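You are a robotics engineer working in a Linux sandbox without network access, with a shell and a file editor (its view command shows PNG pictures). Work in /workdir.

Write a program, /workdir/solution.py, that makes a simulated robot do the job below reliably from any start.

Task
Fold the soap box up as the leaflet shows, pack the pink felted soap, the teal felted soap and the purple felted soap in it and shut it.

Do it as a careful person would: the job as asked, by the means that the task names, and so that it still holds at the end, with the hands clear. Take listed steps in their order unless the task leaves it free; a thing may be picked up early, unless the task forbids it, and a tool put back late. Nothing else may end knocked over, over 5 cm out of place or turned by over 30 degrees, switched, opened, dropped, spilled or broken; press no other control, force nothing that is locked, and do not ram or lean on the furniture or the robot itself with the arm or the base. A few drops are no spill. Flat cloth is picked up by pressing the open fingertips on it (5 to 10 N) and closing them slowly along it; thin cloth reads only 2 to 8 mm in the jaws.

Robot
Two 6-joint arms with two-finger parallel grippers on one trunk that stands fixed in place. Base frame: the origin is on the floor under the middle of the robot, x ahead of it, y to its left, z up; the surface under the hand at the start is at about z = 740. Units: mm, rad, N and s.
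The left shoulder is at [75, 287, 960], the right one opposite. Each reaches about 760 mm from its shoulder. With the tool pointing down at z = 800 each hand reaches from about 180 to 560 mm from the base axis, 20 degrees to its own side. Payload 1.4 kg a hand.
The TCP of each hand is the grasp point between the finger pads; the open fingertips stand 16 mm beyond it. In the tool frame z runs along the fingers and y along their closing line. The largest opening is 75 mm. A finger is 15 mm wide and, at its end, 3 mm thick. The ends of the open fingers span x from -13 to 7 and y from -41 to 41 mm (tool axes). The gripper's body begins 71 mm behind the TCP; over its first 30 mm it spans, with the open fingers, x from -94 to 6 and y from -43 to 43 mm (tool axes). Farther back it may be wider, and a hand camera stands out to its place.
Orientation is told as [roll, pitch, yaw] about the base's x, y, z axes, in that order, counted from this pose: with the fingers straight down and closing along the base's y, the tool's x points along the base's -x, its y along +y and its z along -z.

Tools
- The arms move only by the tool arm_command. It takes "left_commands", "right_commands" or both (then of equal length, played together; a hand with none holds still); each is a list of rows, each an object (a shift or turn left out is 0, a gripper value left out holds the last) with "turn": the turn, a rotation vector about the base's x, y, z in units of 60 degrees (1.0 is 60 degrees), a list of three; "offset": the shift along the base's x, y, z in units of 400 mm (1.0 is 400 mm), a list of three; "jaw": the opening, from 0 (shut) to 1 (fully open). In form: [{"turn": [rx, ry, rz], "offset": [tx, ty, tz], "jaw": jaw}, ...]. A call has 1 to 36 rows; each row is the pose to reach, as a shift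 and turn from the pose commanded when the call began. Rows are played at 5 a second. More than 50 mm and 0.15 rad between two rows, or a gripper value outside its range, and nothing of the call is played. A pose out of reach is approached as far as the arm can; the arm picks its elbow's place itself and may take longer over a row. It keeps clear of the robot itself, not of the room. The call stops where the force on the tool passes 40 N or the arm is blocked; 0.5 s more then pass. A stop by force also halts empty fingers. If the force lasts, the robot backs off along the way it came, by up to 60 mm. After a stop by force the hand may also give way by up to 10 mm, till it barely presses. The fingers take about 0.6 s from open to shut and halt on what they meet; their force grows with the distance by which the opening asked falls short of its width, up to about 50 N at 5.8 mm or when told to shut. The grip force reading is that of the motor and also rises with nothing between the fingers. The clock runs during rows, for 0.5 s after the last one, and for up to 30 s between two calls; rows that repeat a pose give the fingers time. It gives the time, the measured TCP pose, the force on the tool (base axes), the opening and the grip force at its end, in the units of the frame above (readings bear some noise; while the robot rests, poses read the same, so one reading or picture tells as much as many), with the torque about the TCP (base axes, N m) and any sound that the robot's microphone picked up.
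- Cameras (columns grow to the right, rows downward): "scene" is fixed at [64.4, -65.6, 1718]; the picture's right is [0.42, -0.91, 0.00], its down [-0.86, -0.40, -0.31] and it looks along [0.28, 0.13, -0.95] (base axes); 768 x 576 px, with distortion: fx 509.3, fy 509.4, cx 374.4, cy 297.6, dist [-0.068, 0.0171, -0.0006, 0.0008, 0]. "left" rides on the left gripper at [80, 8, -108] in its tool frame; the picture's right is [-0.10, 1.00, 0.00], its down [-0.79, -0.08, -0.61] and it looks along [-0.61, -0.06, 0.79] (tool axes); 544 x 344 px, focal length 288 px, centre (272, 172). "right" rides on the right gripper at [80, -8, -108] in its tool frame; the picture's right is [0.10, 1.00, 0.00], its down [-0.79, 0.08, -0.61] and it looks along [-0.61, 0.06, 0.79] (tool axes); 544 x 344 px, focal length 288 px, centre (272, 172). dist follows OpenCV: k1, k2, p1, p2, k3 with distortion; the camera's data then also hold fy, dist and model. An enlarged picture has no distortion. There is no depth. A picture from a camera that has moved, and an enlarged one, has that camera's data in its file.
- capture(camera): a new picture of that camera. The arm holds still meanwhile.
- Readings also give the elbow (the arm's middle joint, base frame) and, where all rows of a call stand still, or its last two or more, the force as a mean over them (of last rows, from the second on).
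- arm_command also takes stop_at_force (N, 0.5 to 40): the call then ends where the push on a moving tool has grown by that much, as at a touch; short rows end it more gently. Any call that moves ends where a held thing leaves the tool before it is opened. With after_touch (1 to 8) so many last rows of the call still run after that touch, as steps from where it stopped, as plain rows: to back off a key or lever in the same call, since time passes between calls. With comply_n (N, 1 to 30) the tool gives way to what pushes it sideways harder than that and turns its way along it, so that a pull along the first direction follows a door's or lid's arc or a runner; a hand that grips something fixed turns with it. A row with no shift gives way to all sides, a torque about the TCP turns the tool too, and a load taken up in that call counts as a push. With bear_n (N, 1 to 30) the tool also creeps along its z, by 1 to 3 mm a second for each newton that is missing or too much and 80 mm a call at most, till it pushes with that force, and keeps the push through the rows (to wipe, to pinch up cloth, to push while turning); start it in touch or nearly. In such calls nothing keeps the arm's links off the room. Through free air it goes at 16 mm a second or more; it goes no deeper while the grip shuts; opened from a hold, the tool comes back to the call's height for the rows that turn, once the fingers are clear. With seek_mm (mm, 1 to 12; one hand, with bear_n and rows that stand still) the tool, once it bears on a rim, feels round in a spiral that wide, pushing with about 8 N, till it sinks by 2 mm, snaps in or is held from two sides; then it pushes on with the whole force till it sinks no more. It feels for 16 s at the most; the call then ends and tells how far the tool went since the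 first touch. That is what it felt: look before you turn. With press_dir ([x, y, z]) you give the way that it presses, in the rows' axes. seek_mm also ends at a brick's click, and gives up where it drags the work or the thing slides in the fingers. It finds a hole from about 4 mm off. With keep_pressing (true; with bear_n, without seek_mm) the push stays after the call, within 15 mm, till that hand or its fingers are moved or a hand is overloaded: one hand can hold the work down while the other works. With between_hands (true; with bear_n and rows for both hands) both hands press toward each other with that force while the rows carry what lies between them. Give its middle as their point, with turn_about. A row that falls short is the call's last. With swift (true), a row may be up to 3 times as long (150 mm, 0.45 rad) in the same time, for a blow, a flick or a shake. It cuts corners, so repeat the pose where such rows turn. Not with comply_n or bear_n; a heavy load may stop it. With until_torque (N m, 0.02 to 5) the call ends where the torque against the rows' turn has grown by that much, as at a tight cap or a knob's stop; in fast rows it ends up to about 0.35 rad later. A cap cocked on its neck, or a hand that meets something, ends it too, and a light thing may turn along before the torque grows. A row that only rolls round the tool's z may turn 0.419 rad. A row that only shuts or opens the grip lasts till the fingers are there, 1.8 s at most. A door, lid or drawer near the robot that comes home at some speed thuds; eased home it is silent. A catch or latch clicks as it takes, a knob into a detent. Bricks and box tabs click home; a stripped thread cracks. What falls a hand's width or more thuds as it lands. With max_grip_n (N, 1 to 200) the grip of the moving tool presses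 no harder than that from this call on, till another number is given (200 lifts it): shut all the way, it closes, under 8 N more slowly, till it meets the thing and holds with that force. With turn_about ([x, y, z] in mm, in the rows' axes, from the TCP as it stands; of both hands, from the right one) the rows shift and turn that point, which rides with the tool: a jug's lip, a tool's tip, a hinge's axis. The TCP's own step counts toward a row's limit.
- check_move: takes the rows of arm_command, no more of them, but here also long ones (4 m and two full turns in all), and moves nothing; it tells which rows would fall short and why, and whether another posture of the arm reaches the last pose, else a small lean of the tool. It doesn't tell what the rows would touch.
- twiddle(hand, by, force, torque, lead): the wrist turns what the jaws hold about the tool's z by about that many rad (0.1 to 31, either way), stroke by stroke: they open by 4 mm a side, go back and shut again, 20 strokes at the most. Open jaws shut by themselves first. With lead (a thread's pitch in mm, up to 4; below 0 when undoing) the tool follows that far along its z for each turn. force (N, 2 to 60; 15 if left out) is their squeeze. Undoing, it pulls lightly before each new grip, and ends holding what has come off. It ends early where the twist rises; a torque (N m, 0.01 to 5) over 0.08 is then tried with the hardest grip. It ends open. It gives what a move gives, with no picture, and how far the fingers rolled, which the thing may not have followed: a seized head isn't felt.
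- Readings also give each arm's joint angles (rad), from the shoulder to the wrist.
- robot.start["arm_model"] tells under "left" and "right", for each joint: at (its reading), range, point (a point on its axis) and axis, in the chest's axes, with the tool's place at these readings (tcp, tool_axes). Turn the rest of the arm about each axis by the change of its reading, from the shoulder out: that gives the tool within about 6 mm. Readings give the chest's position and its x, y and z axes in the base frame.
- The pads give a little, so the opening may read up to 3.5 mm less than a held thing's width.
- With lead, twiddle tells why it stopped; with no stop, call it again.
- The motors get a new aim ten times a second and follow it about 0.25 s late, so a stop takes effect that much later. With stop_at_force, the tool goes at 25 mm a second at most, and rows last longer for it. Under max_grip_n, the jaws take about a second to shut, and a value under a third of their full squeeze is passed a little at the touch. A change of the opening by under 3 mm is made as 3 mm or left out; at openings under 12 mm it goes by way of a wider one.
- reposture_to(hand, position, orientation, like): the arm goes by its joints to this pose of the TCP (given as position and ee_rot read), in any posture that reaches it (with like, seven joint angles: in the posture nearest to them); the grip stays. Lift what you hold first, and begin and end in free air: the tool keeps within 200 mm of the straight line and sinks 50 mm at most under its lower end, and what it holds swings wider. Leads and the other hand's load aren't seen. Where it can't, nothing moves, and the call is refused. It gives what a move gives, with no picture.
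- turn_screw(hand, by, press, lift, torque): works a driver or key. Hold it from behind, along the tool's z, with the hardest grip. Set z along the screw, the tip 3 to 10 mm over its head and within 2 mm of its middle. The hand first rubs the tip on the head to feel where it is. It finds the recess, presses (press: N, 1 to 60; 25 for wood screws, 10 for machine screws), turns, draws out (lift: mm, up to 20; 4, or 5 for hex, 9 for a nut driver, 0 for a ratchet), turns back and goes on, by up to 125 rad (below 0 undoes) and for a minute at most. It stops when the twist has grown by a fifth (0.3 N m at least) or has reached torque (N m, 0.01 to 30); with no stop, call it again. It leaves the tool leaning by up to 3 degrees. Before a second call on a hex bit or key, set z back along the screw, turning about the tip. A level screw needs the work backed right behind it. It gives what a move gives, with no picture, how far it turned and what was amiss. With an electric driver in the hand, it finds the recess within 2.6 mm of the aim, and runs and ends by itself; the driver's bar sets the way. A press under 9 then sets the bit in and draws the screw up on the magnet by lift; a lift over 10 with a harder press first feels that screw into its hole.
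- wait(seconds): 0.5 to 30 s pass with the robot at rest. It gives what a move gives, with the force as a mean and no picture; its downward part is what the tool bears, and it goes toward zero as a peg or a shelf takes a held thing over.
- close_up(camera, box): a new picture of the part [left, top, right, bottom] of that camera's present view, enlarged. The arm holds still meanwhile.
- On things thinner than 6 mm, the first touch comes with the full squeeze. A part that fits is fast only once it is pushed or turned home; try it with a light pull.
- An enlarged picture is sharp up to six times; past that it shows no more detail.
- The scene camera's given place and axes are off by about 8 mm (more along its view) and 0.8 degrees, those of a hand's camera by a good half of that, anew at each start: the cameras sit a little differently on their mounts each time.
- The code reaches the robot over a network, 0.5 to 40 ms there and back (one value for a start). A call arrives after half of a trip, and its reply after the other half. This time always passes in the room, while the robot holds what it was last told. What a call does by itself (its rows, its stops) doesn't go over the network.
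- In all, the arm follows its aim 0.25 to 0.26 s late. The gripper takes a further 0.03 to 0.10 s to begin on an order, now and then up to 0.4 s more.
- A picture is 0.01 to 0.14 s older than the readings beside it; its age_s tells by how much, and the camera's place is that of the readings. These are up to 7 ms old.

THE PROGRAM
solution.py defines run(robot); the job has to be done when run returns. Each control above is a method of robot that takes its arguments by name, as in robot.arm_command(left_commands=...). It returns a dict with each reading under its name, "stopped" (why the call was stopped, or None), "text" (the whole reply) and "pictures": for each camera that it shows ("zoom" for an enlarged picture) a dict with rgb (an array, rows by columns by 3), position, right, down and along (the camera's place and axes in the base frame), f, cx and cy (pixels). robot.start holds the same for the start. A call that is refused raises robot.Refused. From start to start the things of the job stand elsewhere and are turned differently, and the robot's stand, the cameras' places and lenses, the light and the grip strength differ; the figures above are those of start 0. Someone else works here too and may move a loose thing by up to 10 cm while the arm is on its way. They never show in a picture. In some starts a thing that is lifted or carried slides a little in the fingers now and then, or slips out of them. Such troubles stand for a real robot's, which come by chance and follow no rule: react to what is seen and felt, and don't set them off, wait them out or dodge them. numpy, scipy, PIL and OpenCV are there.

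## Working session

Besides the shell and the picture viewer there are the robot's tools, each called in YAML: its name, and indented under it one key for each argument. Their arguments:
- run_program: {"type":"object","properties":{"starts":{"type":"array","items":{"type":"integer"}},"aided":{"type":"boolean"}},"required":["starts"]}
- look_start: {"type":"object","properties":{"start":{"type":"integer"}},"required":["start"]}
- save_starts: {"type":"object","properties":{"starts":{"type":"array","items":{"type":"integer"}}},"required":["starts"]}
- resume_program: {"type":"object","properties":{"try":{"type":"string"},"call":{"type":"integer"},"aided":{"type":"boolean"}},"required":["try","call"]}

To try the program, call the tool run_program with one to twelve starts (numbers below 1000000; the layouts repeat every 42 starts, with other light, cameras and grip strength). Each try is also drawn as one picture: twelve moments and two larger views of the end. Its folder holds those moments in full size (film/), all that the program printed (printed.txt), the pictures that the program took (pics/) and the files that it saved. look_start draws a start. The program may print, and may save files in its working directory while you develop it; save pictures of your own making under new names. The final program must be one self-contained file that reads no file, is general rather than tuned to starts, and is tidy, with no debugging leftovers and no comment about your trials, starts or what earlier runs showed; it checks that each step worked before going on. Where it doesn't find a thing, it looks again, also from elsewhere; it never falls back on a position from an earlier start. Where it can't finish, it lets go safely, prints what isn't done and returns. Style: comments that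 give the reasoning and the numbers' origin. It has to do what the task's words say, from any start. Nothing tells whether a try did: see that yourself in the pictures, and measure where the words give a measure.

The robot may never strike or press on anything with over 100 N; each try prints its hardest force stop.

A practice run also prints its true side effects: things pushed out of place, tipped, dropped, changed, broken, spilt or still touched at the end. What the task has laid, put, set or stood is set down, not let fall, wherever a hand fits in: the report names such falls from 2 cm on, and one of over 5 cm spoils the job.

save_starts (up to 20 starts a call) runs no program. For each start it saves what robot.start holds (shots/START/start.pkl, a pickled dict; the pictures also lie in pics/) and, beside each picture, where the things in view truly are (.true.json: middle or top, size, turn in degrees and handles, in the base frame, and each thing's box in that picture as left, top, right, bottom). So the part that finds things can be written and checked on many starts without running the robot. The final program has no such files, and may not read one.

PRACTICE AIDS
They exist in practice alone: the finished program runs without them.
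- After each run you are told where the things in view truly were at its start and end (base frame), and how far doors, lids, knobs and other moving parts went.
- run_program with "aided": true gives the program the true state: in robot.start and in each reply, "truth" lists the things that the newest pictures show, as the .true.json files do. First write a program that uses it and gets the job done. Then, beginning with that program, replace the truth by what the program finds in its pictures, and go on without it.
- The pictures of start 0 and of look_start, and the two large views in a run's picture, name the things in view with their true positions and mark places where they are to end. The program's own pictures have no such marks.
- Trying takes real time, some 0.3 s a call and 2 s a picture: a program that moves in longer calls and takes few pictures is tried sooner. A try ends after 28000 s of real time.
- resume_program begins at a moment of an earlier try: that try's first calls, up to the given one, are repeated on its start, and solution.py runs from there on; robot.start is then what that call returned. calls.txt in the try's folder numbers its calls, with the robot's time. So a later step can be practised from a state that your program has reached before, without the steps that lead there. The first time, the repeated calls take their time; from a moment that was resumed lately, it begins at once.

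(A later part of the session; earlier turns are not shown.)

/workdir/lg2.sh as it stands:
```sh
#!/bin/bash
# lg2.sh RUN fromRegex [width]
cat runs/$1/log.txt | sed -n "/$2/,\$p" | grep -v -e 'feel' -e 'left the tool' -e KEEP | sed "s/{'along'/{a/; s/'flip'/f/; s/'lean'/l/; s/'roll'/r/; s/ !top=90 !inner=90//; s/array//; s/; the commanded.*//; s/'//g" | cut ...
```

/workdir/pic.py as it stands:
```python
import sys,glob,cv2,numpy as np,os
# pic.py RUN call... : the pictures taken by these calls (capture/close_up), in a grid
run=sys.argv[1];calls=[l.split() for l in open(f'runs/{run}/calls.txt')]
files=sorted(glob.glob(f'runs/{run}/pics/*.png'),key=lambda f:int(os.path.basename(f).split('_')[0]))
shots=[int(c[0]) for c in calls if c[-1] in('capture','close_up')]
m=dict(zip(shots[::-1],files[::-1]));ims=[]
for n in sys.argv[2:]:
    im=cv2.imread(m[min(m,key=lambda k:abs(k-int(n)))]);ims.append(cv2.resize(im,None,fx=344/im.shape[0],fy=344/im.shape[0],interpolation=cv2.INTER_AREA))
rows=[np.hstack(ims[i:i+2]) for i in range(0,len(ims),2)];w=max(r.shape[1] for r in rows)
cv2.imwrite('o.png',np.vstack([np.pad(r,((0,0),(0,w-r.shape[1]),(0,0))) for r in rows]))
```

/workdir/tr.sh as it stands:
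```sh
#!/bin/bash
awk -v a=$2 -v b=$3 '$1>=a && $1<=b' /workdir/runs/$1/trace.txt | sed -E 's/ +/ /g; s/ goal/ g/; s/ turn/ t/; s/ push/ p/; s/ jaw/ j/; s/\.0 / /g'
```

```bash
cd /workdir && cat src/b_see.py
```

```text
# ---------------------------------------------------------------- seeing the card

def edge_samples(step=3.0):
    """Points along the panels' borders: panel, place, outward normal and, on a crease, its name."""
    rows = []
    for name in NAMES:
        corners = np.array(PANELS[name][3], float)
        for a, b in zip(corners, np.roll(corners, -1, 0)):
            length = np.linalg.norm(b - a)
            along = (b - a) / length
            normal = vec(along[1], -along[0])
            for s in np.arange(2, length - 1.9, step):
                x = a + along * s
                met = [n for n in NAMES if inside(PANELS[n][3], (x + normal * 0.4)[None])[0]]
                crease = 0 if not met else NAMES.index(name if PANELS[name][0] == met[0] else met[0])
                rows.append([NAMES.index(name), *x, *normal, crease])
    rows = np.array(rows)
    return rows[:, 0].astype(int), rows[:, 1:3], rows[:, 3:5], rows[:, 5].astype(int)


EDGE_PANEL, EDGE_AT, EDGE_OUT, EDGE_CREASE = edge_samples()
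MOVES_WITH = {n: np.array([n in lineage(m) for m in NAMES]) for n in NAMES[1:]}


# The unknowns: the box's x, y and yaw; each arm's errors, and every camera's shift and turn on its mount.
ERRORS = {"left": slice(3, 21), "right": slice(21, 39), "scene": slice(39, 45)}
UNKNOWNS = 45


def white_balance(views):
    """Gains that give the bench the green that it has in neutral light: under any cast, it is the least red."""
    rgb = np.vstack([gaussian_filter(view.raw[:280] if view.q is not None else view.raw, (1.5, 1.5, 0)).reshape(-1, 3)
                     for view in views]) + 1
    rgb = rgb[rgb[:, 1] > 0.4 * np.percentile(rgb[:, 1], 85)]
    red = np.log(rgb[:, 0] / rgb[:, 1])
    return vec(92, 113, 100) / np.median(rgb[red < np.percentile(red, 8) + 0.1], 0)


class View:
    """A picture and its camera: "scene", or a hand's with the joint readings q. The bench begins at x = `edge`."""

    def __init__(self, picture, camera, gains, edge, q=None, flex=0):
        self.camera, self.q = camera, None if q is None else q + flex
        self.raw, self.edge, self.arms = np.asarray(picture["rgb"], np.float32), edge, None
        self.covered = np.zeros(self.raw.shape[:2], np.uint8)
        self.focal = vec(picture["f"], picture.get("fy", picture["f"]))
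        self.centre = vec(picture["cx"], picture["cy"])
        self.dist = picture.get("dist")
        u, _, vt = np.linalg.svd(np.array([picture["right"], picture["down"], picture["along"]], float).T)
        self.p, self.R = vec(*picture["position"]), u @ vt
        p, R = (np.zeros(3), np.eye(3)) if q is None else forward(camera, q, NO_ERRORS)
        self.mount = R.T @ (self.p - p), R.T @ self.R
        self.balance(gains)

    def balance(self, gains):
        rgb = (self.raw * gains).astype(np.float32)
        # Where red is burnt out but blue is far from it, red is at least as strong as on card.
        burnt = (self.raw[..., 0] > 250) & (self.raw[..., 2] < 225)
        rgb[burnt, 0] = np.maximum(rgb[burnt, 0], 1.18 * rgb[burnt, 1])
        self.rgb = gaussian_filter(rgb, (0.7, 0.7, 0))
        # Red less green is above zero on card and below on the table, in light and in shade.
        self.tan = self.rgb[..., 0] - self.rgb[..., 1]
        self.light = self.rgb[..., 0] + self.rgb[..., 1] + 8

    def correct(self, state, jitter=np.zeros(6)):
        """Puts the camera where the known errors have it; returns how it moves with each of them."""
        errors = state[ERRORS[self.camera]]
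        p, R = (np.zeros(3), np.eye(3)) if self.q is None else forward(self.camera, self.q, errors)
        self.p = p + R @ (self.mount[0] + errors[-6:-3]) + jitter[:3]
        self.R = rot(jitter[3:]) @ R @ rot(errors[-3:]) @ self.mount[1]
        on_mount = np.kron(np.eye(2), R)
        return on_mount if self.q is None else np.c_[error_effects(self.camera, self.q, self.p, errors), on_mount]

    def project(self, x):
        c = (x - self.p) @ self.R
        n = c[..., :2] / np.maximum(c[..., 2:], 10)
        if self.dist is not None:
            k1, k2, p1, p2, k3 = self.dist
            a, b = n[..., 0], n[..., 1]
            r = np.minimum(a * a + b * b, 1.5)
            gain = 1 + k1 * r + k2 * r * r + k3 * r ** 3
            n = np.stack([a * gain + 2 * p1 * a * b + p2 * (r + 2 * a * a),
                          b * gain + p1 * (r + 2 * b * b) + 2 * p2 * a * b], -1)
        return self.centre + self.focal * n

    def sample(self, image, px):
        return map_coordinates(image, [px[..., 1], px[..., 0]], float, order=1, cval=np.nan)

    def cover(self, spheres):
        """Marks what the arms hide."""
        self.covered[:], self.arms = 0, spheres
        # The gripper's body fills the foot of a hand's picture.
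        self.covered[280:] = self.q is not None
        depths = (spheres[:, :3] - self.p) @ self.R[:, 2]
        for px, radius, depth in zip(self.project(spheres[:, :3]), spheres[:, 3], depths):
            if depth > radius + 35 and abs(px).max() < 3000:
                cv2.circle(self.covered, (int(px[0]), int(px[1])), int(self.focal[0] * radius / depth), 1, -1)

    def shows(self, px):
        return self.sample(self.covered, px) < 0.5


def edge_places(box):
    """For each point of the panels' borders: its place, its outward normal and its panel's normal."""
    R, t = (np.array(part)[EDGE_PANEL] for part in zip(*box.placed().values()))
    face = R[:, :, 2]
    return np.einsum("nij,nj->ni", R[:, :, :2], EDGE_AT) + face * CARD / 2 + t, np.einsum("nij,nj->ni", R[:, :, :2], EDGE_OUT), face


def visible_edges(box, view, only=None):
    """The card's contour in a view: panel, place, pixel, outward normal and whether card lies behind."""
    placed, eye = box.placed(), view.p
    x, out, face = edge_places(box)
    # A crease only makes a contour once it is well folded.
    fold = vec(90, *(box.angles[n] for n in NAMES[1:]))[EDGE_CREASE]
    keep = (fold > 40) & (True if only is None else only[EDGE_PANEL])
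    panel, x, out, face = EDGE_PANEL[keep], x[keep], out[keep], face[keep]
    # Of the two corners of a cut, the contour is the one that stands out as seen from the camera.
    facing = np.sign(((eye - x) * face).sum(1))
    open_cut = ((eye - x) * out).sum(1) > 0
    x = x + face * (facing * np.where(open_cut, -0.6, 1) * CARD / 2)[:, None]
    px = view.project(x)
    along = np.cross(face, out)
    tangent = view.project(x + along) - px
    normal = tangent[:, ::-1] * [1, -1] / (np.linalg.norm(tangent, axis=1)[:, None] + 1e-9)
    outward = ((view.project(x + out) - px) * normal).sum(1)
    normal *= np.sign(outward)[:, None]
    # Follow a ray 3.6 mm outside the contour, across any slit: card before it hides it, card behind it backs it.
    aside = np.cross(along, x - eye)
    aside *= (np.sign((aside * out).sum(1)) / np.linalg.norm(aside, axis=1))[:, None]
    ray = x + aside * 3.6 - eye
    reach = np.linalg.norm(ray, axis=1)
    hidden, backed = np.zeros((2, len(x)), bool)
    for i, name in enumerate(NAMES):
        Rn, tn = placed[name]
        e, d = (eye - tn) @ Rn, ray @ Rn
        s = (CARD / 2 - e[2]) / (d[:, 2] + 1e-9)
        hit = e[:2] + d[:, :2] * s[:, None]
        met = inside(PANELS[name][3], hit) & (s > 0) & (panel != i)
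        hidden |= met & ((s - 1) * reach < 4)
        backed |= met
    # Before the floor, the card cannot be told by its colour.
    hidden |= ~backed & (eye[0] + ray[:, 0] * (TABLE - eye[2]) / np.minimum(ray[:, 2], -1) < view.edge)
    h, w = view.tan.shape
    ok = ~hidden & (px > 3).all(1) & (px < [w - 4, h - 4]).all(1) & ((x - eye) @ view.R[:, 2] > 40) & view.shows(px)
    return panel[ok], x[ok], px[ok], normal[ok], backed[ok]


def edge_strength(view, px, normal, backed, reach):
    """How much like the card's contour the picture is, in half pixels along each normal (0 to 1)."""
    offsets = np.arange(-reach - 2, reach + 2.01, 0.5)
    line = px[:, None] + normal[:, None] * offsets[:, None]
    tan, light = view.sample(view.tan, line), view.sample(view.light, line)
    hue = tan / light
    own, other = hue[:, :-8], hue[:, 8:]
    on_table = (tan[:, 2:-6] - tan[:, 6:-2]) / light[:, :-8] / 0.10 * (own > 0.03) * (other < -0.025)
    on_card = abs(np.log(light[:, 2:-6] / light[:, 6:-2])) / 0.25 * (own > 0.04) * (other > 0.04)
    return offsets[4:-4], np.nan_to_num(np.where(backed[:, None], on_card, on_table))


def match_edges(box, view, reach, only=None):
    """Contour points and how far outward (px) the picture has them."""
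    panel, x, px, normal, backed = visible_edges(box, view, only)
    offsets, strength = edge_strength(view, px, normal, backed, reach)
    rows = np.arange(len(px))
    k = (strength * (1 - 0.4 * abs(offsets) / reach))[:, 1:-1].argmax(1) + 1
    a, b, c = strength[rows, k - 1], strength[rows, k], strength[rows, k + 1]
    shift = offsets[k] + 0.5 * np.clip((a - c) / (2 * np.minimum(a - 2 * b + c, -1e-6)), -1, 1)
    ok = b > 0.3
    return panel[ok], x[ok], px[ok], normal[ok], shift[ok], backed[ok]


def borne_out(box, views, only=None, reach=1.5):
    """For each contour point that should show: its pixel, how well the picture bears it out, and if card lies behind."""
    for view in views:
        _, _, px, normal, backed = visible_edges(box, view, only)
        yield px, np.minimum(edge_strength(view, px, normal, backed, reach)[1].max(1) / 0.6, 1), backed


def agreement(box, views, only=None):
    """Number of contour points that the pictures bear out, and of those that should show."""
    _, found, backed = map(np.concatenate, zip(*borne_out(box, views, only)))
    weight = np.where(backed, 0.6, 1)
    return found @ weight, weight.sum()


def proof(found, backed):
    """A contour against other card is weaker proof: creases and shadows look the same."""
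    return np.where(backed, 0.4 * (found - 0.3), found - 0.45)


def misplaced(box, views, only):
    """Number of points of these panels that would lie where a picture shows bare table."""
    x = card_points(box, itertools.compress(NAMES, only))
    count = 0
    for view in views:
        px = view.project(x[(x - view.p) @ view.R[:, 2] > 40])
        near = px[view.shows(px), None] + vec([0, 0], [3, 0], [-3, 0], [0, 3], [0, -3])
        count += (view.sample(view.tan, near) < -0.025 * view.sample(view.light, near)).all(1).sum()
    return count


def finger_tips(views):
    """Pixels of the two open fingertips: the tops of the shapes that rise into the picture and are dark in all views."""
    light = np.max([view.rgb[..., 1] / np.percentile(view.rgb[100:200, 220:330, 1], 70) for view in views], 0)
    tips = []
    for left, right in ((150, 255), (290, 395)):
        dark = cv2.morphologyEx((light[95:215, left:right] < 0.62).astype(np.uint8), cv2.MORPH_OPEN, np.ones((3, 3)))
        count, labels = cv2.connectedComponents(dark)
        if not dark[-1].any():
            return None
        rows, columns = np.nonzero(labels == np.bincount(labels[-1], dark[-1], count).argmax())
        column = columns[rows <= rows.min() + 2].mean() + left
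        # The end is where the brightness is half way from the finger's to the background's.
        down = np.arange(rows.min() - 4, rows.min() + 4.01, 0.1) + 95
        profile = map_coordinates(light, [down, down * 0 + column], order=1)
        tips.append([column, down[np.argmax(profile < (profile[0] + profile[-1]) / 2)]])
    return np.array(tips) if 140 < np.linalg.norm(np.subtract(*tips)) < 178 else None


class Belief:
    """A Kalman filter of the unknowns, and the creases' angles."""

    def __init__(self):
        arm = np.r_[np.radians([0.8, 1.4, 2, 3.5, 2, 2.5]), 4, 4, 4, np.radians([0.5, 0.8, 0.1]),
                    4.5, 3.5, 4.5, np.radians([0.5] * 3)]
        spread = np.diag(np.r_[10, 10, 0.05, arm, arm, [9] * 3, np.radians([0.9] * 3)])
        # Ahead of its shoulder a hand reads nearly right: the shoulder's shift makes up for the other errors.
        for hand in HANDS:
            q, part = np.radians([0, 30, 90, 60, 90, 0]), spread[ERRORS[hand]]
            part[6:9] = 2 * part[6:9] - error_effects(hand, q, forward(hand, q, NO_ERRORS)[0], NO_ERRORS)[:3] @ part[:12]
        self.state, self.cov = np.zeros(UNKNOWNS), spread @ spread.T
        self.angles = dict.fromkeys(NAMES[1:], 0.0)

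    @property
    def box(self):
        return Box(self.state[:2], np.degrees(self.state[2]), self.angles)

    def put(self, box):
        self.state[:3], self.angles = [*box.xy, np.radians(box.yaw)], dict(box.angles)

    def copy(self):
        other = Belief()
        other.state, other.cov, other.angles = self.state.copy(), self.cov.copy(), dict(self.angles)
        return other

    def loosen(self, mm, deg):
        """The box may have moved by about this much."""
        self.cov[:3, :3] += np.diag(vec(mm, mm, np.radians(deg)) ** 2)

    def arm_errors(self, hand):
        return self.state[ERRORS[hand]][:12]

    def learn_mount(self, view, tips):
        """The fingertips' pixels tell how the camera really sits on the hand."""
        part = np.arange(UNKNOWNS)[ERRORS[view.camera]][12:]

        def pixels(state):
            view.correct(state)
            p, R = forward(view.camera, view.q, state[ERRORS[view.camera]])
            return view.project(vec([6, -39, 15.3], [6, 39, 15.3]) @ R.T + p).ravel()

        J = np.zeros((4, UNKNOWNS))
        start = self.state.copy()
        for _ in range(3):
            now = pixels(self.state)
            for i in part:
                J[:, i] = (pixels(self.state + np.eye(UNKNOWNS)[i] * 1e-3) - now) / 1e-3
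            gain = self.cov @ J.T @ np.linalg.inv(J @ self.cov @ J.T + np.eye(4) * 0.5 ** 2)
            self.state = start + gain @ (tips.ravel() - now + J @ (self.state - start))
        self.cov -= gain @ J @ self.cov

    def learn_height(self, hand, effects, error):
        """A fingertip is higher by `error` than the arm's model has it; a touch tells that to a millimetre."""
        first = ERRORS[hand].start
        H = np.zeros(UNKNOWNS)
        H[first:first + 12] = effects
        # What the model leaves out is put down to the shoulder's height.
        self.cov[first + 8, first + 8] += 2.0 ** 2
        gain = self.cov @ H / (H @ self.cov @ H + 1)
        self.state = self.state + gain * error
        self.cov -= np.outer(gain, H @ self.cov)

    def fitted(self, views, folds=None, reaches=(10, 6, 4, 3, 3), jitter=1.0, only=None, guess=0):
        """The belief after fitting the card's contour in the views.

        `folds` tells for some creases by how many degrees they may be off. Each view may be off by
        a further `jitter` mm and 0.15 degrees as many times: the play that joint offsets leave.
        """
        folds = folds or {}
        first = UNKNOWNS + len(folds)
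        size = first + 6 * len(views)
        prior = np.zeros((size, size))
        prior[:UNKNOWNS, :UNKNOWNS] = np.linalg.inv(self.cov)
        play = np.tile(np.repeat([jitter, np.radians(0.15) * jitter], 3), len(views))
        prior[UNKNOWNS:, UNKNOWNS:] = np.diag(np.r_[np.radians(list(folds.values())), play] ** -2)
        change, new = np.zeros(size), self.copy()
        change[:UNKNOWNS] = guess
        new.state += guess
        for reach in reaches:
            box = new.box
            placed = box.placed()
            J, shifts, trust = [], [], []
            for i, view in enumerate(views):
                own = slice(first + 6 * i, first + 6 * i + 6)
                moves = view.correct(new.state, change[own])
                panel, x, px, normal, shift, backed = match_edges(box, view, reach, only)
                g = np.stack([((view.project(x + e) - px) * normal).sum(1) for e in (EX, EY, EZ)], 1)
                rows = np.zeros((len(x), size))
                rows[:, :2], rows[:, 2] = g[:, :2], np.cross(x - placed["base"][1], g)[:, 2]
                for j, name in enumerate(folds):
                    R, t = placed[name]
                    pivot, axis = R @ [*PANELS[name][1], CARD / 2] + t, R @ [*PANELS[name][2], 0]
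                    rows[:, UNKNOWNS + j] = np.cross(x - pivot, g) @ axis * MOVES_WITH[name][panel]
                rows[:, own] = -np.c_[g, np.cross(x - view.p, g)]
                rows[:, ERRORS[view.camera]] = rows[:, own] @ moves
                J.append(rows)
                shifts.append(shift)
                # Neighbouring points err together: each counts as good to 1.5 px, card on card to 3 px.
                trust.append(np.where(backed, 3.0, 1.5) ** -2)
            J, shifts, trust = np.vstack(J), np.concatenate(shifts), np.concatenate(trust)
            step = np.zeros(size)
            for scale in np.geomspace(reach, max(reach / 6, 1), 8):
                weight = trust / (1 + ((shifts - J @ step) / scale) ** 2) ** 2
                information = J.T @ (J * weight[:, None]) + prior
                step = np.linalg.solve(information, J.T @ (weight * shifts) - prior @ change)
            change += step
            new.state = self.state + change[:UNKNOWNS]
            for name, angle in zip(folds, change[UNKNOWNS:first]):
                new.angles[name] = self.angles[name] + np.degrees(angle)
        for i, view in enumerate(views):
            view.correct(new.state, change[first + 6 * i:first + 6 * i + 6])
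        new.cov = np.linalg.inv(information)[:UNKNOWNS, :UNKNOWNS]
        return new

    def calibrated(self, view):
        """The belief after a hand's look at the flat blank, and the share of the contour that bears it out.

        At first such a picture may be 40 px off, so the fit starts from the best of many draws of the arm's errors.
        """
        grid = vec(*itertools.product(range(-170, 171, 9), range(-225, 371, 9), [CARD]))
        card = np.any([inside(PANELS[name][3], grid) for name in NAMES], 0)
        x, part = self.box.world(grid), ERRORS[view.camera]
        cardness = np.clip(view.tan / view.light / 0.03, -1, 1)

        def overlap(guess):
            view.correct(self.state + guess)
            px = view.project(x)
            seen = view.shows(px) & (x[:, 0] > view.edge)
            return (view.sample(cardness, px[seen]) * np.where(card[seen], 1, -1)).sum() / (seen.sum() + 20)

        guesses = np.zeros((500, UNKNOWNS))
        guesses[1:, part] = np.random.default_rng(0).multivariate_normal(np.zeros(18), 2 * self.cov[part, part], 499)
        fits = []
        for guess in sorted(guesses, key=overlap)[-4:]:
            new = self.fitted([view], reaches=(14, 10, 6, 4, 3, 3), guess=guess)
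            found, total = agreement(new.box, [view])
            fits.append((found / (total + 10), new))
        return max(fits, key=lambda fit: fit[0])[::-1]

    def shifted_to_fit(self, views, only, mm, deg):
        """The belief with the box at the best of a grid of places, judged by the panels `only`."""
        steps = [np.linspace(-k, k, n) for k, n in ((mm, 25), (mm, 25), (np.radians(deg), 11))]
        grid = np.array(list(itertools.product(*steps)))
        score, box = -2 * ((grid / grid.max(0)) ** 2).sum(1), self.box
        for view in views:
            view.correct(self.state)
            _, x, px, normal, backed = visible_edges(box, view, only)
            if len(x):
                g = np.stack([((view.project(x + e) - px) * normal).sum(1) for e in (EX, EY, EZ)], 1)
                shift = grid @ np.c_[g[:, :2], np.cross(x - box.world([0, 0, 0]), g)[:, 2]].T
                reach = int(min(abs(shift).max(), 70)) + 1
                strength = maximum_filter1d(np.minimum(edge_strength(view, px, normal, backed, reach)[1], 0.6), 9)
                k = np.clip(np.rint(2 * (shift + reach)).astype(int), 0, 4 * reach)
                score += strength[np.arange(len(x)), k] @ np.where(backed, 0.4, 1)
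        new = self.copy()
        new.state[:3] += grid[score.argmax()]
        return new

    def realigned(self, scene, view, only):
        """In a new posture a hand may be 20 mm off. If its view then fits badly, the arm's errors are sought anew."""
        def share(belief):
            found, total = agreement(belief.box, [view], only)
            return (found + 5) / (total + 10)

        usual = share(self.fitted([scene, view], reaches=(6, 4, 3), only=only))
        if usual > 0.6:
            return self
        new, part = self.fitted([scene], reaches=(6, 4, 3), only=only), ERRORS[view.camera]
        new.loosen(2, 0.5)
        new.cov[part, part] += Belief().cov[part, part] / 4
        guess = np.zeros(UNKNOWNS)
        guess[part][6:8] = new.state[:2] - new.shifted_to_fit([view], only, 24, 0.1).state[:2]
        new = new.fitted([scene, view], reaches=(10, 6, 4, 3), only=only, guess=guess)
        return new if share(new) > max(usual + 0.2, 0.6) else self

    def best_angles(self, views, names, candidates):
        """Of the candidates for a crease and those that hang on it, the angles that the views bear out best."""
        moving, others = MOVES_WITH[names[0]], []
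        for view in views:
            view.correct(self.state)
            others.append(view.project(edge_places(self.box)[0][~moving[EDGE_PANEL] & (EDGE_CREASE == 0)]))

        def merit(angles):
            box = self.box.changed(angles)
            score = -0.5 * misplaced(box, views, moving)
            for (px, found, backed), other in zip(borne_out(box, views, moving, 2.0), others):
                # A contour that falls on another panel's edge proves nothing.
                score += np.minimum(proof(found, backed), cdist(px, other).min(1) > 3.5).sum()
            return score

        return max((dict(zip(names, np.atleast_1d(row))) for row in candidates), key=merit)

    def followed(self, views, unsure, mm=20, deg=5):
        """The belief after the box has moved a little and the creases in `unsure` have changed.

        Its keys are tuples of creases, its values the angles that they may have now.
        """
        changed = [name for names in unsure for name in names]
        still = ~np.any([MOVES_WITH[name] for name in changed] + [np.zeros(len(NAMES), bool)], 0)
        new = self.shifted_to_fit(views, still, mm, deg)
        new.loosen(mm / 3, deg / 3)
        for view in views[1:]:
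            # What the arm's model leaves out changes with its posture, by about a millimetre.
            new.cov[ERRORS[view.camera], ERRORS[view.camera]][6:9, 6:9] += np.eye(3)
            new = new.realigned(views[0], view, still)

        def refined(belief):
            return belief.fitted(views, dict.fromkeys(changed, 4), reaches=(6, 4, 3, 3))

        def merit(belief):
            box = refined(belief).box
            return sum(proof(*seen).sum() for _, *seen in borne_out(box, views)) - 0.5 * misplaced(box, views, ~still)

        if not unsure:
            return refined(new)
        rough, sought = new.fitted(views, reaches=(6, 4, 3), only=still), new.copy()
        for names, candidates in list(unsure.items()) * min(len(unsure), 2):
            rough.angles |= rough.best_angles(views, names, candidates)
        sought.state[:3], sought.angles = rough.state[:3], rough.angles
        # With a whole wall or the lid left out, the box's place may be some millimetres off and mislead the search.
        return refined(max(sought, new, key=merit) if max(map(len, unsure)) > 1 else sought)
```

```bash
cd /workdir && python3 pic.py 100_start0 4 8 10 12 && head -16 runs/100_start0/calls.txt
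```

```text
1 0.8 s reposture_to
2 1.5 s reposture_to
3 4.4 s arm_command
4 7.1 s arm_command
5 7.1 s capture
6 8.4 s close_up
7 11.7 s arm_command
8 11.7 s capture
9 14.7 s arm_command
10 14.7 s capture
11 19.0 s arm_command
12 19.0 s capture
13 20.8 s arm_command
14 21.9 s arm_command
15 23.7 s arm_command
16 29.6 s arm_command
```

View /workdir/o.png

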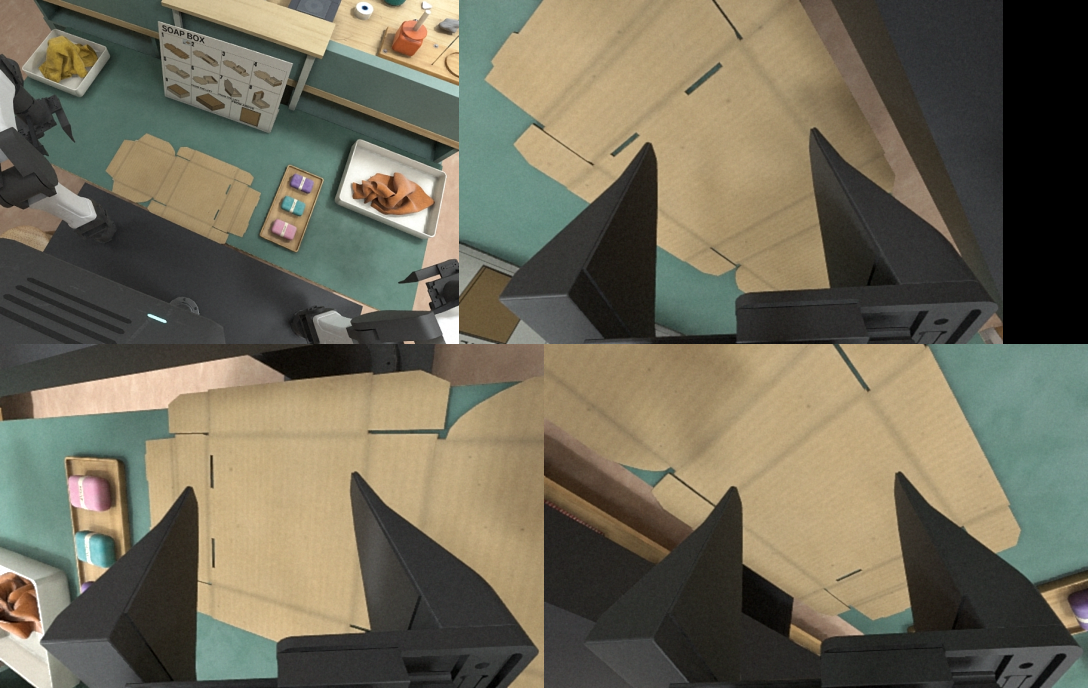

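```bash
cd /workdir && ./lg2.sh 100_start17 'STEP 1' 170 | head -60
```

```text
STEP 1 the side walls
35   seen 478 162 7   0.98 | (477 161 7) 
room 11 -1005 20 None
plan the near 11.8 left {a: 30, f: 1, l: 0, r: 27}
39   seen 478 163 7   0.97 | (477 161 7) 
R near l 1 0 10 12N,10,10 9N,10,9 10N,9,8 8N,8,7 8N,8,7
66   seen 478 162 7 near=18  0.97 | (477 161 7) near=17
plan the near 12.5 left {a: 30, f: 1, l: 0, r: 27}
R near l 1 0 10 9N,9,6 10N,6,3 9N,3,0 12N,-0,-3 12N,-0,-3
93   seen 485 162 7 near=24  0.96 | (484 161 7) near=25
plan the near 14.8 left {a: 30, f: 1, l: 0, r: 27}
  TEXT 103 [stopped in row 4 (left hand): the force on the tool passed its limit at 40 N (the readings are from after the stop)]
MISHAP 105 a move was cut short
110   seen 489 162 7 near=25  0.98 | (488 160 7) 
plan the near 12.2 left {a: 60, f: -1, l: 0, r: 27}
113   seen 490 161 7   0.95 | (488 160 7) 
R near l -1 0 10 10N,5,4 8N,2,0 12N,-1,-4 11N,-4,-4 11N,-4,-4
139   seen 498 161 7 near=33  0.94 | (498 160 7) near=34
141   seen 497 161 7   0.98 | (498 160 7) 
room 20 -2.5 20 (([460., 140.]), 6.634165335897532)
plan moving the blank 16.2 left {tilt: 0, away: 90, spin: 150}
145   seen 494 162 7   0.96 | (498 160 7) 
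156   seen 469 144 5   0.98 | (469 143 5) 
157   seen 469 144 5   0.99 | (469 143 5) 
room 19 -5.8 20 (([460., 140.]), 5.136468326019663)
plan moving the blank 26.0 left {tilt: 0, away: 90, spin: 0}
161   seen 470 144 5   0.98 | (469 143 5) 
172   seen 465 142 5   0.98 | (465 141 5) 
plan the near -12.2 left {a: 0, f: 1, l: 28, r: 35}
MISHAP 172 the arms have no room for the near
173   seen 465 143 5   0.99 | (465 141 5) 
174   seen 465 142 5   0.99 | (465 141 5) 
room 19 -5.9 20 (([460., 140.]), 4.938865091804108)
plan the near -12.2 left {a: 0, f: 1, l: 28, r: 35}
MISHAP 175 the arms have no room for the near
176   seen 465 143 5   0.99 | (465 141 5) 
177   seen 465 143 5   0.99 | (465 141 5) 
room 19 -6.0 20 (([460., 140.]), 4.934752112735214)
plan the near -12.2 left {a: 0, f: 1, l: 28, r: 35}
MISHAP 178 the arms have no room for the near
179   seen 465 143 5   0.99 | (465 141 5) 
180   seen 465 143 5   0.99 | (465 141 5) 
room 19 -5.9 20 (([460., 140.]), 4.940015858815323)
plan the near -12.2 left {a: 0, f: 1, l: 28, r: 35}
MISHAP 181 the arms have no room for the near
GIVEUP the arms have no room for the near
```

```bash
cd /workdir && sed -n 308,365p src/f_fold.py; cat src/c_find.py
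```

```text
    """Makes a side wall or a wing stay near a right angle. Under 65 degrees, flattening would meet it edge on."""
    # A wing has to lean in a little to find its way into the box. The front wall draws the sides up by their ears.
    goals, enough = ([170, 165, 160], 86) if "wing" in name else ([156, 152], 81)
    for _ in range(6):
        if rig.box.angles[name] < 65:
            prise_up(rig, name, 25)
            work_panel(rig, name, overbend)
        elif goals and (rig.box.angles[name] < enough or name not in rig.flattened):
            work_panel(rig, name, flatten, goals.pop())
            rig.flattened.add(name)
    if rig.box.angles[name] < enough - 4:
        raise Mishap("the " + name + " panel does not stay up")


def fold_sides(rig):
    """The side wall that the arms reach better comes first; it is then the handle to move the box by."""
    def comfort(side, box, fixtures):
        return min(plan_stroke(box, fixtures, side, stroke, True).margin for stroke in (prise, overbend)) - 5

    sides = sorted(("near", "far"), key=lambda side: (rig.box.angles[side] < 8, comfort(side, rig.box, rig.fixtures) < 0))
    if rig.box.angles[sides[0]] < 8:
        make_room(rig, functools.partial(comfort, sides[0]))
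    for side in sides:
        fold_upright(rig, side)


# ---------------------------------------------------------------- the ears

class Sweep(Press):
    """Shut fingertips, 28 mm above the table, push an ear round at 40 mm from its crease."""

    def __init__(self, name, tilt, away, spin):
        self.far, self.back = 1 if "far" in name else -1, 1 if "back" in name else -1
        super().__init__(vec(HALF * self.far, 83.2 * self.back, 28), tilt, away, spin)

    def way(self, angle):
        return vec(-self.far * sin(angle), self.back * cos(angle), 0)

    def at(self, box, offset, force=np.zeros(3)):
        return Pose(box.world(self.spot + offset), self.axes(box), force=box.R @ force)

    def behind(self, box, angle, force=0, clear=0):
        """A hand that leans over the ear meets its upper edge, 19 mm above the tips."""
        normal = self.way(angle + 90)
        clear += 7 + max(level(self.away) @ normal, 0) * 19 * np.tan(np.radians(self.tilt))
        return self.at(box, self.way(angle) * 40 - normal * clear, normal * force)

    def above(self, box, angle):
        return self.behind(box, angle, clear=14).shifted(EZ * 85)


def plan_ear(box, fixtures, name):
    hand, start = "right" if "front" in name else "left", box.angles[name]

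    def poses(sweep):
        return [sweep.above(box, min(start, 0)), sweep.behind(box, start, clear=14), sweep.behind(box, 80, 1),
                sweep.behind(box, 160, 2), sweep.above(box, 60)]



# ---------------------------------------------------------------- finding things

# Colours as the logarithms of red and of blue over green, after the white balance.
CHROMA = {"bench": (-0.2, -0.12), "card": (0.17, -0.33), "paper": (0.06, -0.1),
          "pink": (0.31, 0.08), "teal": (-0.43, -0.02), "purple": (0.2, 0.32)}
SOAPS = ("pink", "teal", "purple")
SOAP_SIZE = vec(74, 48, 23)
Spot = namedtuple("Spot", "quality xy yaw")


class Map:
    """A view redrawn on the level plane at height z, in cells of `step` mm; rows run along x."""

    def __init__(self, view, centre, half, step, z=TABLE):
        self.eye, self.z, self.step, self.corner = view.p, z, step, vec(*centre) - half
        axes = [np.arange(c, c + 2 * h + 1, step) for c, h in zip(self.corner, half)]
        px = view.project(np.stack(np.meshgrid(*axes, [z], indexing="ij"), -1)[:, :, 0])
        self.seen = view.shows(px)
        rgb = np.log(np.nan_to_num([view.sample(view.rgb[..., k], px) for k in range(3)]) + 2)
        self.distance = {name: np.hypot(rgb[0] - rgb[1] - r, rgb[2] - rgb[1] - b) for name, (r, b) in CHROMA.items()}
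        self.burnt = np.nan_to_num([view.sample(view.raw[..., k], px) for k in (0, 2)]).min(0) > 244

    def likeness(self, colour):
        """1 where this colour is the nearest; 0 where another is or nothing is seen."""
        others = np.min([d for name, d in self.distance.items() if name != colour], 0)
        likeness = np.clip(0.5 + (np.minimum(others, 0.25) - self.distance[colour]) / 0.1, 0, 1)
        # Pink is so pale that it burns out to white in a bright picture.
        return np.maximum(likeness, self.burnt * (colour == "pink")) * self.seen

    def shadow(self, x):
        """Where the camera sees these points on the plane."""
        return (self.eye + (x - self.eye) * (self.z - self.eye[2]) / (x[:, 2:] - self.eye[2]))[:, :2]

    def outlines(self, box):
        return [self.shadow(np.c_[PANELS[name][3], np.zeros(len(PANELS[name][3]))] @ R.T + t)
                for name, (R, t) in box.placed().items()]

    def drawn(self, polygons, corner, shape):
        image = np.zeros(shape, np.float32)
        for polygon in polygons:
            cv2.fillPoly(image, [np.rint((polygon - corner)[:, ::-1] / self.step * 8).astype(np.int32)], 1, shift=3)
        return image

    def search(self, colour, yaws, outlines, rim, bench_before=False):
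        """The best place for a shape of this colour with a rim (mm) of other colours round it, or of bench before it.

        `outlines` gives the shape's polygons about its origin for a yaw.
        """
        own = self.likeness(colour).astype(np.float32)
        wrong = 1 - self.likeness("bench").astype(np.float32) if bench_before else own
        ring = cv2.getStructuringElement(cv2.MORPH_ELLIPSE, (2 * int(rim / self.step) + 1,) * 2)
        ring[:len(ring) // 2] *= not bench_before
        best = Spot(-2, None, None)
        for yaw in yaws:
            polygons = outlines(yaw)
            n = int((abs(np.vstack(polygons)).max() + rim) / self.step) + 2
            shape = self.drawn(polygons, -n * self.step, (2 * n + 1,) * 2)
            border = cv2.dilate(shape, ring) - shape
            fit = (cv2.filter2D(own, -1, shape / shape.sum(), borderType=cv2.BORDER_CONSTANT)
                   - cv2.filter2D(wrong, -1, border / border.sum()))
            if fit.max() > best.quality:
                best = Spot(fit.max(), self.corner + self.step * vec(*np.unravel_index(fit.argmax(), fit.shape)), yaw)
        return best


def bench_map(view):
    return Map(view, (480, 100), (380, 640), 4)


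def rectangle(low, high, yaw):
    corners = vec(low, (high[0], low[1]), high, (low[0], high[1]))
    return corners @ turn(EZ, yaw)[:2, :2].T


def find_box(view, box):
    """Searches the bench for the card, folded as `box` is."""
    bench = bench_map(view)
    return bench.search("card", range(-180, 180, 3),
                        lambda yaw: [outline - box.xy for outline in bench.outlines(Box(box.xy, yaw, box.angles))], 14)


def bare_bench(view):
    """The cells of the bench's map that a view shows green; a hand's view counts within 450 mm."""
    bench = bench_map(view)
    green = cv2.medianBlur((bench.likeness("bench") > 0.5).astype(np.uint8), 5) > 0
    x, y = np.indices(green.shape) * bench.step + (bench.corner - view.p[:2])[:, None, None]
    return green & ((view.q is None) | (np.hypot(x, y) < 450))


def bench_edge(view, bare):
    """The x of the bench's near edge, which runs along y. Where it is hidden, green begins later."""
    bench = bench_map(view)
    return bench.corner[0] + bench.step * np.percentile([column.argmax() for column in bare.T if column.sum() > 12], 12)


def free_bench(view, box, bare):
    """A function that tells how far points are from other things on the bench, of which more is known to be `bare`."""
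    bench = bench_map(view)
    # The tray has the card's colour, and may have been moved to where the bench was bare.
    own = cv2.dilate(bench.drawn(bench.outlines(box), bench.corner, bare.shape), np.ones((7, 7))) > 0
    free = bare & (bench.likeness("card") < 0.5) | bare_bench(view) | own
    edge = int((view.edge - bench.corner[0]) / bench.step)
    free[:edge + 12] |= ~bench.seen[:edge + 12]
    free[:edge + 5] = True
    distance = cv2.distanceTransform(cv2.medianBlur(free.astype(np.uint8), 5), cv2.DIST_L2, 3) * bench.step
    return lambda x: map_coordinates(distance, ((x[:, :2] - bench.corner) / bench.step).T, order=1, mode="nearest")


def find_leaflet(view):
    """Finds the middle of the leaflet's foot: a strip of paper 420 mm long with bench before it."""
    return Map(view, (680, 140), (240, 500), 4).search(
        "paper", range(-16, 17, 2), lambda yaw: [rectangle((0, -210), (16, 210), yaw)], 24, bench_before=True)


def leaflet_spheres(spot):
    """The leaflet is 297 mm high and its top leans back by 65 mm. A shelf runs along 100 mm behind its foot."""
    x = vec(*itertools.product(np.linspace(0, 1, 15), np.linspace(-215, 215, 21)))
    x = np.c_[65 * x[:, 0], x[:, 1], 297 * x[:, 0]] @ turn(EZ, spot.yaw).T + [*spot.xy, TABLE]
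    shelf = vec(*itertools.product(spot.xy[0] + vec(112, 160), spot.xy[1] + np.arange(-260, 700, 24), [TABLE + 295], [16]))
    return np.vstack([np.c_[x, np.full(len(x), 8)], shelf])


def find_soap(view, colour, z, near=None):
    """Searches for a soap whose middle is at height z: on all the bench, or within 120 mm of `near`."""
    ring = np.array([(x * a, y * b) for x, y in ((37, 12), (34, 20), (26, 24)) for a in (-1, 1) for b in (-1, 1)])
    # It is rounded like a pebble: widest at half height.
    pebble = np.vstack([np.c_[ring * k, np.full(len(ring), h)] for k, h in ((1, -3), (1, 3), (0.85, 10))])

    def search(area, at, yaws):
        def outlines(yaw):
            points = area.shadow(pebble @ turn(EZ, yaw).T + [*at, z]) - at
            return [cv2.convexHull(points.astype(np.float32))[:, 0]]

        return area.search(colour, yaws, outlines, 8)

    area = Map(view, (480, -80), (380, 560), 4, z) if near is None else Map(view, near, (160, 160), 4, z)
    rough = search(area, area.corner + vec(*area.seen.shape) * 2, range(0, 180, 15))
    return search(Map(view, rough.xy, (60, 60), 1, z), rough.xy, rough.yaw + np.arange(-20, 21, 2.5))
```

```bash
cd /workdir && ./lg2.sh 100_start25 'STEP 6' 170 | tail -32; echo; ./lg2.sh 100_start33 'STEP 6' 170 | tail -32
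```

```text
450   seen 409 173 -8 top=29 !inner=0 !FFE=88 0.95 | (412 171 -8) inner=26
plan the front wall 7.5 right {a: 0, f: -1, l: 32, r: 35} {tilt: 30, away: 90, spin: 60} {tilt: 35, away: 75, spin: 415, across: 1, slope: 0}
454   seen 409 174 -8  !top=29 !inner=0 !FFE=88 0.94 | (412 171 -8) 
476 carried (412 171 -8) front=76 top=2 inner=13 FFE=87 far=81
483 touch [-4.2 24.1] (412 171 -8) NFE=93 front=91 top=12 inner=51 FFE=92
485 roll 45 51 [-2.1 26.9] 3 0 (412 171 -8) NFE=95 top=16 inner=64 FFE=94
487 roll 30 44 [-1.7 32.4] 5 0 (412 171 -8) NFE=99 inner=77 FFE=96
491 roll 15 38 [-0.6 26.4] 10 0 (412 171 -8) NFE=91 top=18 inner=106 FFE=91 far=83
496 roll 5 33 [-2.2 14.5] 5 0 (413 171 -8) NFE=90 near=86 top=22 inner=120 FFE=90 far=86
498 roll 0 26 [-2.2 14.1] 3 0 (413 171 -8) top=25 inner=125
500 roll 0 19 [-3.  12.2] 3 0 (413 171 -8) top=32
502 roll 0 13 [-2.2 12.4] 3 0 (413 171 -8) near=87 top=48 inner=123 far=87
509 ridge 22 [ 72.3 -80.9  52.6] 8.5 (413 170 -8) top=60 inner=120
511 jaws 0 30 8.5 (413 170 -8) 
513 jaws 13 12 13.7 (413 170 -8) top=70 inner=109
515 jaws 0 10 10.3 (412 170 -8) 
  TEXT 522 [stopped in row 24 (left hand): the force on the tool passed its limit at 45 N (the readings are from after the stop)]
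MISHAP 524 a move was cut short
  TEXT 530 [right hand out of reach, approached as far as the arm can: row 6 (row 6: the arm would meet the other arm; short by 10.0 mm and 0.0 rad)]
535   seen 409 174 -8 front=0 top=0 inner=0  0.00 | (252 -455 -51 tilt 27) front=88 top=53 inner=102
find_box 0.4 [ 288. -500.] -42
MISHAP 536 the box is not to be seen
537   seen 409 174 -8 front=0 top=0 inner=0  0.00 | (252 -455 -51 tilt 27) 
find_box 0.4 [ 288. -500.] -42
MISHAP 538 the box is not to be seen
539   seen 409 174 -8 front=0 top=0 inner=0  0.00 | (251 -455 -51 tilt 27) 
find_box 0.4 [ 288. -500.] -42
MISHAP 540 the box is not to be seen
541   seen 409 174 -8 front=0 top=0 inner=0  0.00 | (251 -454 -51 tilt 27) 
find_box 0.4 [ 288. -500.] -42
MISHAP 542 the box is not to be seen
GIVEUP the box is not to be seen

521 touch [-2.8 26.7] (402 130 -5) NFE=94 front=91 top=12 inner=53 FFE=93
523 roll 45 51 [-1.5 30. ] 3 0 (402 130 -5) NFE=98 top=15 inner=64 FFE=96
528 roll 30 44 [ 0.5 31.9] 7 0 (402 130 -5) near=81 NFE=100 inner=84 FFE=99
534 roll 15 38 [ 2.4 33. ] 8 0 (404 132 -5) NFE=91 inner=103 FFE=91
539 roll 5 33 [ 5.5 32.1] 7 0 (405 135 -4) near=84 inner=117 far=84
546 roll 0 26 [10.1 26.7] 7 0 (406 139 -5) near=86 top=23 inner=124 far=86
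551 roll 0 19 [ 6.7 25.6] 6 0 (407 137 -4) top=33
553 roll 0 13 [ 6.7 26.2] 6 0 (407 137 -4) top=42
565 ridge 22 [ 74.4 -86.9  47.6] 9.2 (406 137 -4) near=88 top=59 inner=119 far=88
567 jaws 0 30 8.4 (406 137 -4 tilt 1) 
569 jaws 13 12 12.4 (406 137 -4) top=55
571 jaws 0 10 8.4 (406 137 -4 tilt 1) top=58
579 ridge 28 [ 71.5 -88.2  46.5] 8.4 (405 137 -4 tilt 1) 
581 jaws 0 30 8.4 (405 137 -4 tilt 1) 
  TEXT 582 ["right hand out of reach, approached as far as the arm can: row 1 (row 1: the arm cant take that pose from this posture; short by 0.0 mm and 0.087 rad)"]
585 jaws 13 12 12.8 (406 137 -5) top=54
587 jaws 0 10 8.8 (405 139 -4 tilt 2) top=59 back=-2
  TEXT 594 [left hand out of reach, approached as far as the arm can: row 33 (row 33: the arm would meet the other arm; short by 4.0 mm and 0.017 rad)]
MISHAP 596 a move was cut short
605   seen 403 130 -5 front=39 top=12 inner=18 !near=80 !FFE=81 0.00 | (254 -444 -47 tilt 32) NFE=89 front=87 top=44 inner=101 back=1 FFE=89 lid=2
find_box 0.4 [ 372. -340.] -84
MISHAP 606 the box is not to be seen
607   seen 403 130 -5 front=39 top=12 inner=18 !near=80 !FFE=81 0.00 | (254 -443 -47 tilt 32) 
find_box 0.4 [ 372. -340.] -84
MISHAP 608 the box is not to be seen
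609   seen 403 130 -5 front=39 top=12 inner=18 !near=80 !FFE=81 0.00 | (254 -443 -47 tilt 32) 
find_box 0.4 [ 372. -340.] -84
MISHAP 610 the box is not to be seen
611   seen 403 130 -5 front=39 top=12 inner=18 !near=80 !FFE=81 0.00 | (254 -443 -47 tilt 32) 
find_box 0.4 [ 372. -340.] -84
MISHAP 612 the box is not to be seen
GIVEUP the box is not to be seen
```

```bash
cd /workdir && ./tr.sh 100_start25 500 535; sed -n 516,536p runs/100_start25/calls.txt | cut -c1-100 | tr '\n' ';'; echo; ./tr.sh 100_start33 553 605 | cut -c1-170
```

```text
501 roll_front r g 0 -87.9 20 off -4.8 -0.4 -11.2 t 0.2 0.9 0 F -0 3 -3 p -0.4 2.2 0.1 j 13/13.8 10N |6|
501 roll_front l g -0.1 30 2.7 off -4.2 -1.3 0.4 t -0.5 0.7 0.2 F 0 -2.1 -18 p 0.2 -2.1 -18.1 j 0/0 44N |21|
503 roll_front r g 0 -87.9 20 off -5.2 -2.4 -11.3 t -0.3 1 -0 F -0 3 -3 p -0.3 2.4 -0.1 j 0/10.3 12N |2|
504 roll_front r g -5.2 -90.3 8.7 off 1.3 -0.8 -0.4 t -0.2 -0.2 0 F 0 0 -5 p -0.2 0 -4.8 j 0/8.4 31N |7|
504 roll_front l g -0.1 30 2.7 off -4.1 -0.2 0.5 t -0.6 0.8 0.4 F 0 0 -18 p 0.2 -0.2 -18.3 j 0/0 44N |20|
505 draw_out l g 2.1 46.9 64.5 off -0.3 -1.2 -1.5 t -0.3 0.3 0.3 F 0 0 0 p -0 0.4 0.7 j 0/0 44N |5|
507 lock_front l g 73 -81 63 off -0.4 0.3 0.1 t -0.1 -0.1 -0 F 0 0 0 p 0.1 -0.1 -0.1 j 0/0 44N |6|
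508 lock_front l g 73 -81 53 off -0.7 0.1 -0.4 t 0.2 -0.2 -0.4 F 0 0 -22 p 0.1 0.1 -22 j 0/0 44N |24|
510 lock_front r g -5.2 -90.3 8.7 off 1.4 -0.9 -0.4 t -0.2 -0.2 0 F 0 0 -5 p -0.3 0 -4.8 j 0/8.5 30N |7|
512 lock_front r g -5.2 -90.3 8.7 off -1.9 -2.3 -6.4 t -0 0.8 0.1 F 0 0 -5 p -0.4 -0.2 -3.3 j 13/13.7 1N |6|
514 lock_front r g -5.2 -90.3 8.7 off -1.8 -1.4 -6.4 t 0.2 0.9 0.1 F 0 0 -5 p -0.4 -0.3 -3.2 j 0/10.3 7N |5|
516 lock_front l g 73 -81 63 off -0.1 0.8 -3.1 t 0.5 0.1 -0.1 F 0 0 0 p 0 0.1 0.8 j 0/0 44N |2|
517 lock_front l g 73 -81 63 off -0.4 0.9 -4.1 t 0.5 0.2 -0.1 F 0 0 0 p 0.1 0.1 1 j 0/0 44N |2|
525 back_off l g 69.7 -70.8 38.1 off -0.8 1.1 0.9 t 0 0.3 0.1 F 0 0 0 p 0.1 -0.3 -0.3 j 0/0 0N |0|
526 draw_out l g 69.7 -70.8 38.1 off -3.5 0.8 2.4 t 0.3 1 0.1 F 0 0 0 p 0.4 -0.3 -0.7 j 16/16.1 0N |5|
527 draw_out l g 70.2 -58.4 69.3 off -0.2 0.9 -3.6 t -0.1 0.2 0 F 0 0 0 p 0.1 0.1 0.9 j 16/16.1 0N |2|
528 back_off r g -0.5 -86.4 6.3 off 0.4 -0.3 0 t 0 -0 -0.1 F 0 0 0 p -0.1 0 0 j 0/8.7 26N |1|
529 draw_out r g -0.5 -86.4 6.3 off 1.3 1.4 0.3 t 0.4 -0.2 -0 F 0 0 0 p -0.2 -0.2 0.2 j 25/24.9 0N |1|
516 958.9 s arm_command;517 959.6 s arm_command;518 960.3 s arm_command;519 961.2 s arm_command;520 962.2 s arm_command;521 962.9 s arm_command;522 968.2 s arm_command;523 968.9 s reposture_to;524 969.6 s reposture_to;525 970.3 s arm_command;526 971.6 s arm_command;527 973.0 s arm_command;528 973.7 s arm_command;529 975.0 s arm_command;530 976.7 s arm_command;531 977.4 s reposture_to;532 978.2 s reposture_to;533 982.3 s arm_command;534 987.6 s arm_command;535 987.6 s close_up;536 988.2 s capture;
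554 roll_front r g -0 -89.3 20 off 0.3 9.7 1.2 t 1.9 -0.1 0.2 F -0 3 -6.1 p -0 2 -5.5 j 0/12.8 8N |5|
555 roll_front r g 0.3 -79.6 21.2 off 1.5 -1.8 -0.1 t -0.1 -0.2 -0.1 F 0 0 -5 p -0.3 0.2 -4.9 j 0/10.4 9N |5|
555 roll_front l g -0 30 2.7 off -7.9 0.7 0.4 t -0.3 1.9 0.4 F 0 0 -18 p 0.3 -0.3 -18.5 j 0/0 40N |20|
556 draw_out l g -1 47.7 64.4 off 0 0.8 -0.6 t -0.3 0.1 0.2 F 0 0 0 p -0 -0.1 0.2 j 0/0 41N |2|
559 lock_front l g 73 -81 63 off -3 -2.8 0.3 t 0.1 0.4 -0.2 F 0 0 0 p 0.4 0.5 0.1 j 0/0 40N |4|
564 lock_front l g 73 -81 53 off 1.4 -5.9 -5.4 t -0.5 -1 -0.6 F 0 0 -22 p 0.1 1.6 -20 j 0/0 40N |21|
566 lock_front r g 0.3 -79.6 21.2 off 1 -3.7 -1.8 t -0.4 -0.2 0.1 F 0 0 -5 p -0.4 0.3 -4.5 j 0/8.4 28N |5|
568 lock_front r g 0.3 -79.6 21.2 off -1.6 -2.2 -7 t 0.1 0.7 -0.2 F 0 0 -5 p -0.7 -0.4 -2.5 j 13/12.4 1N |4|
570 lock_front r g 0.3 -79.6 21.2 off -0.9 -3.6 -7 t -0.3 0.7 0.3 F 0 0 -5 p -0.9 -0.3 -2.6 j 0/8.4 22N |4|
572 lock_front l g 73 -81 63 off -0.8 1.3 -3.8 t 0.1 0.4 0.4 F 0 0 0 p 0.1 0.1 0.9 j 0/0 40N |5|
573 lock_front l g 73 -81 63 off -0.8 1.3 -3.8 t 0.1 0.4 0.4 F 0 0 0 p 0.1 0.1 0.9 j 0/0 40N |1|
578 lock_front l g 73 -81 53 off -1.5 -7.2 -6.5 t -0.3 -0.5 -0.7 F 0 0 -28 p 0.3 1.9 -25.6 j 0/0 40N |26|
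580 lock_front r g 0.3 -79.6 21.2 off -2 -3.5 -7.2 t -0.4 0.7 0.4 F 0 0 -5 p -0.7 -0.3 -2.7 j 0/8.4 28N |5|
584 lock_front r g -3.4 -75.4 31.6 off 0 0 0 t 0 0 0 F 0 0 0 p 0 0 0 j 13/12.8 2N |1|
586 lock_front r g -3.4 -75.4 31.6 off 0.3 0.3 0.1 t 0 -0.1 0.1 F 0 0 0 p -0.1 -0 0 j 0/8.8 14N |1|
588 lock_front l g 73 -81 63 off 1.1 0.3 0.6 t 0.1 -0.2 0.1 F 0 0 0 p -0.1 -0.1 -0.2 j 0/0 41N |5|
589 lock_front l g 73 -85 63 off -0.6 -0.6 1.2 t 0.1 -0 0.1 F 0 0 0 p 0.1 0 -0.3 j 0/0 40N |3|
597 back_off l g 69.5 -86.7 43.7 off -0.6 -0.2 2.2 t 0 0.3 0.2 F 0 0 0 p 0.1 -0.2 -0.6 j 0/0 41N |7|
598 draw_out l g 69.5 -86.7 43.7 off -5.6 -5.4 6.1 t -1.2 1.6 0.2 F 0 0 0 p 0.7 0.6 -1.2 j 16/16 0N |2|
599 draw_out l g 71.9 -66.8 106.1 off 0.3 1.1 -0 t -0.2 0.1 0.2 F 0 0 0 p -0 -0.2 -0.1 j 16/16 0N |4|
600 back_off r g 4.4 -74.5 18 off -0 0 0 t 0 -0 0 F 0 0 0 p -0 -0 0 j 0/8.8 14N |0|
601 draw_out r g 4.4 -74.5 18 off 0.7 1.1 0.3 t 0.3 -0.2 0 F 0 0 0 p -0.1 -0.1 0.1 j 25/24.8 1N |0|
602 draw_out r g -18.6 -75.2 76.5 off -2.3 -2.8 -5 t -0.7 0.7 0.2 F 0 0 0 p -0.2 -0.1 1.3 j 25/24.8 2N |3|
```

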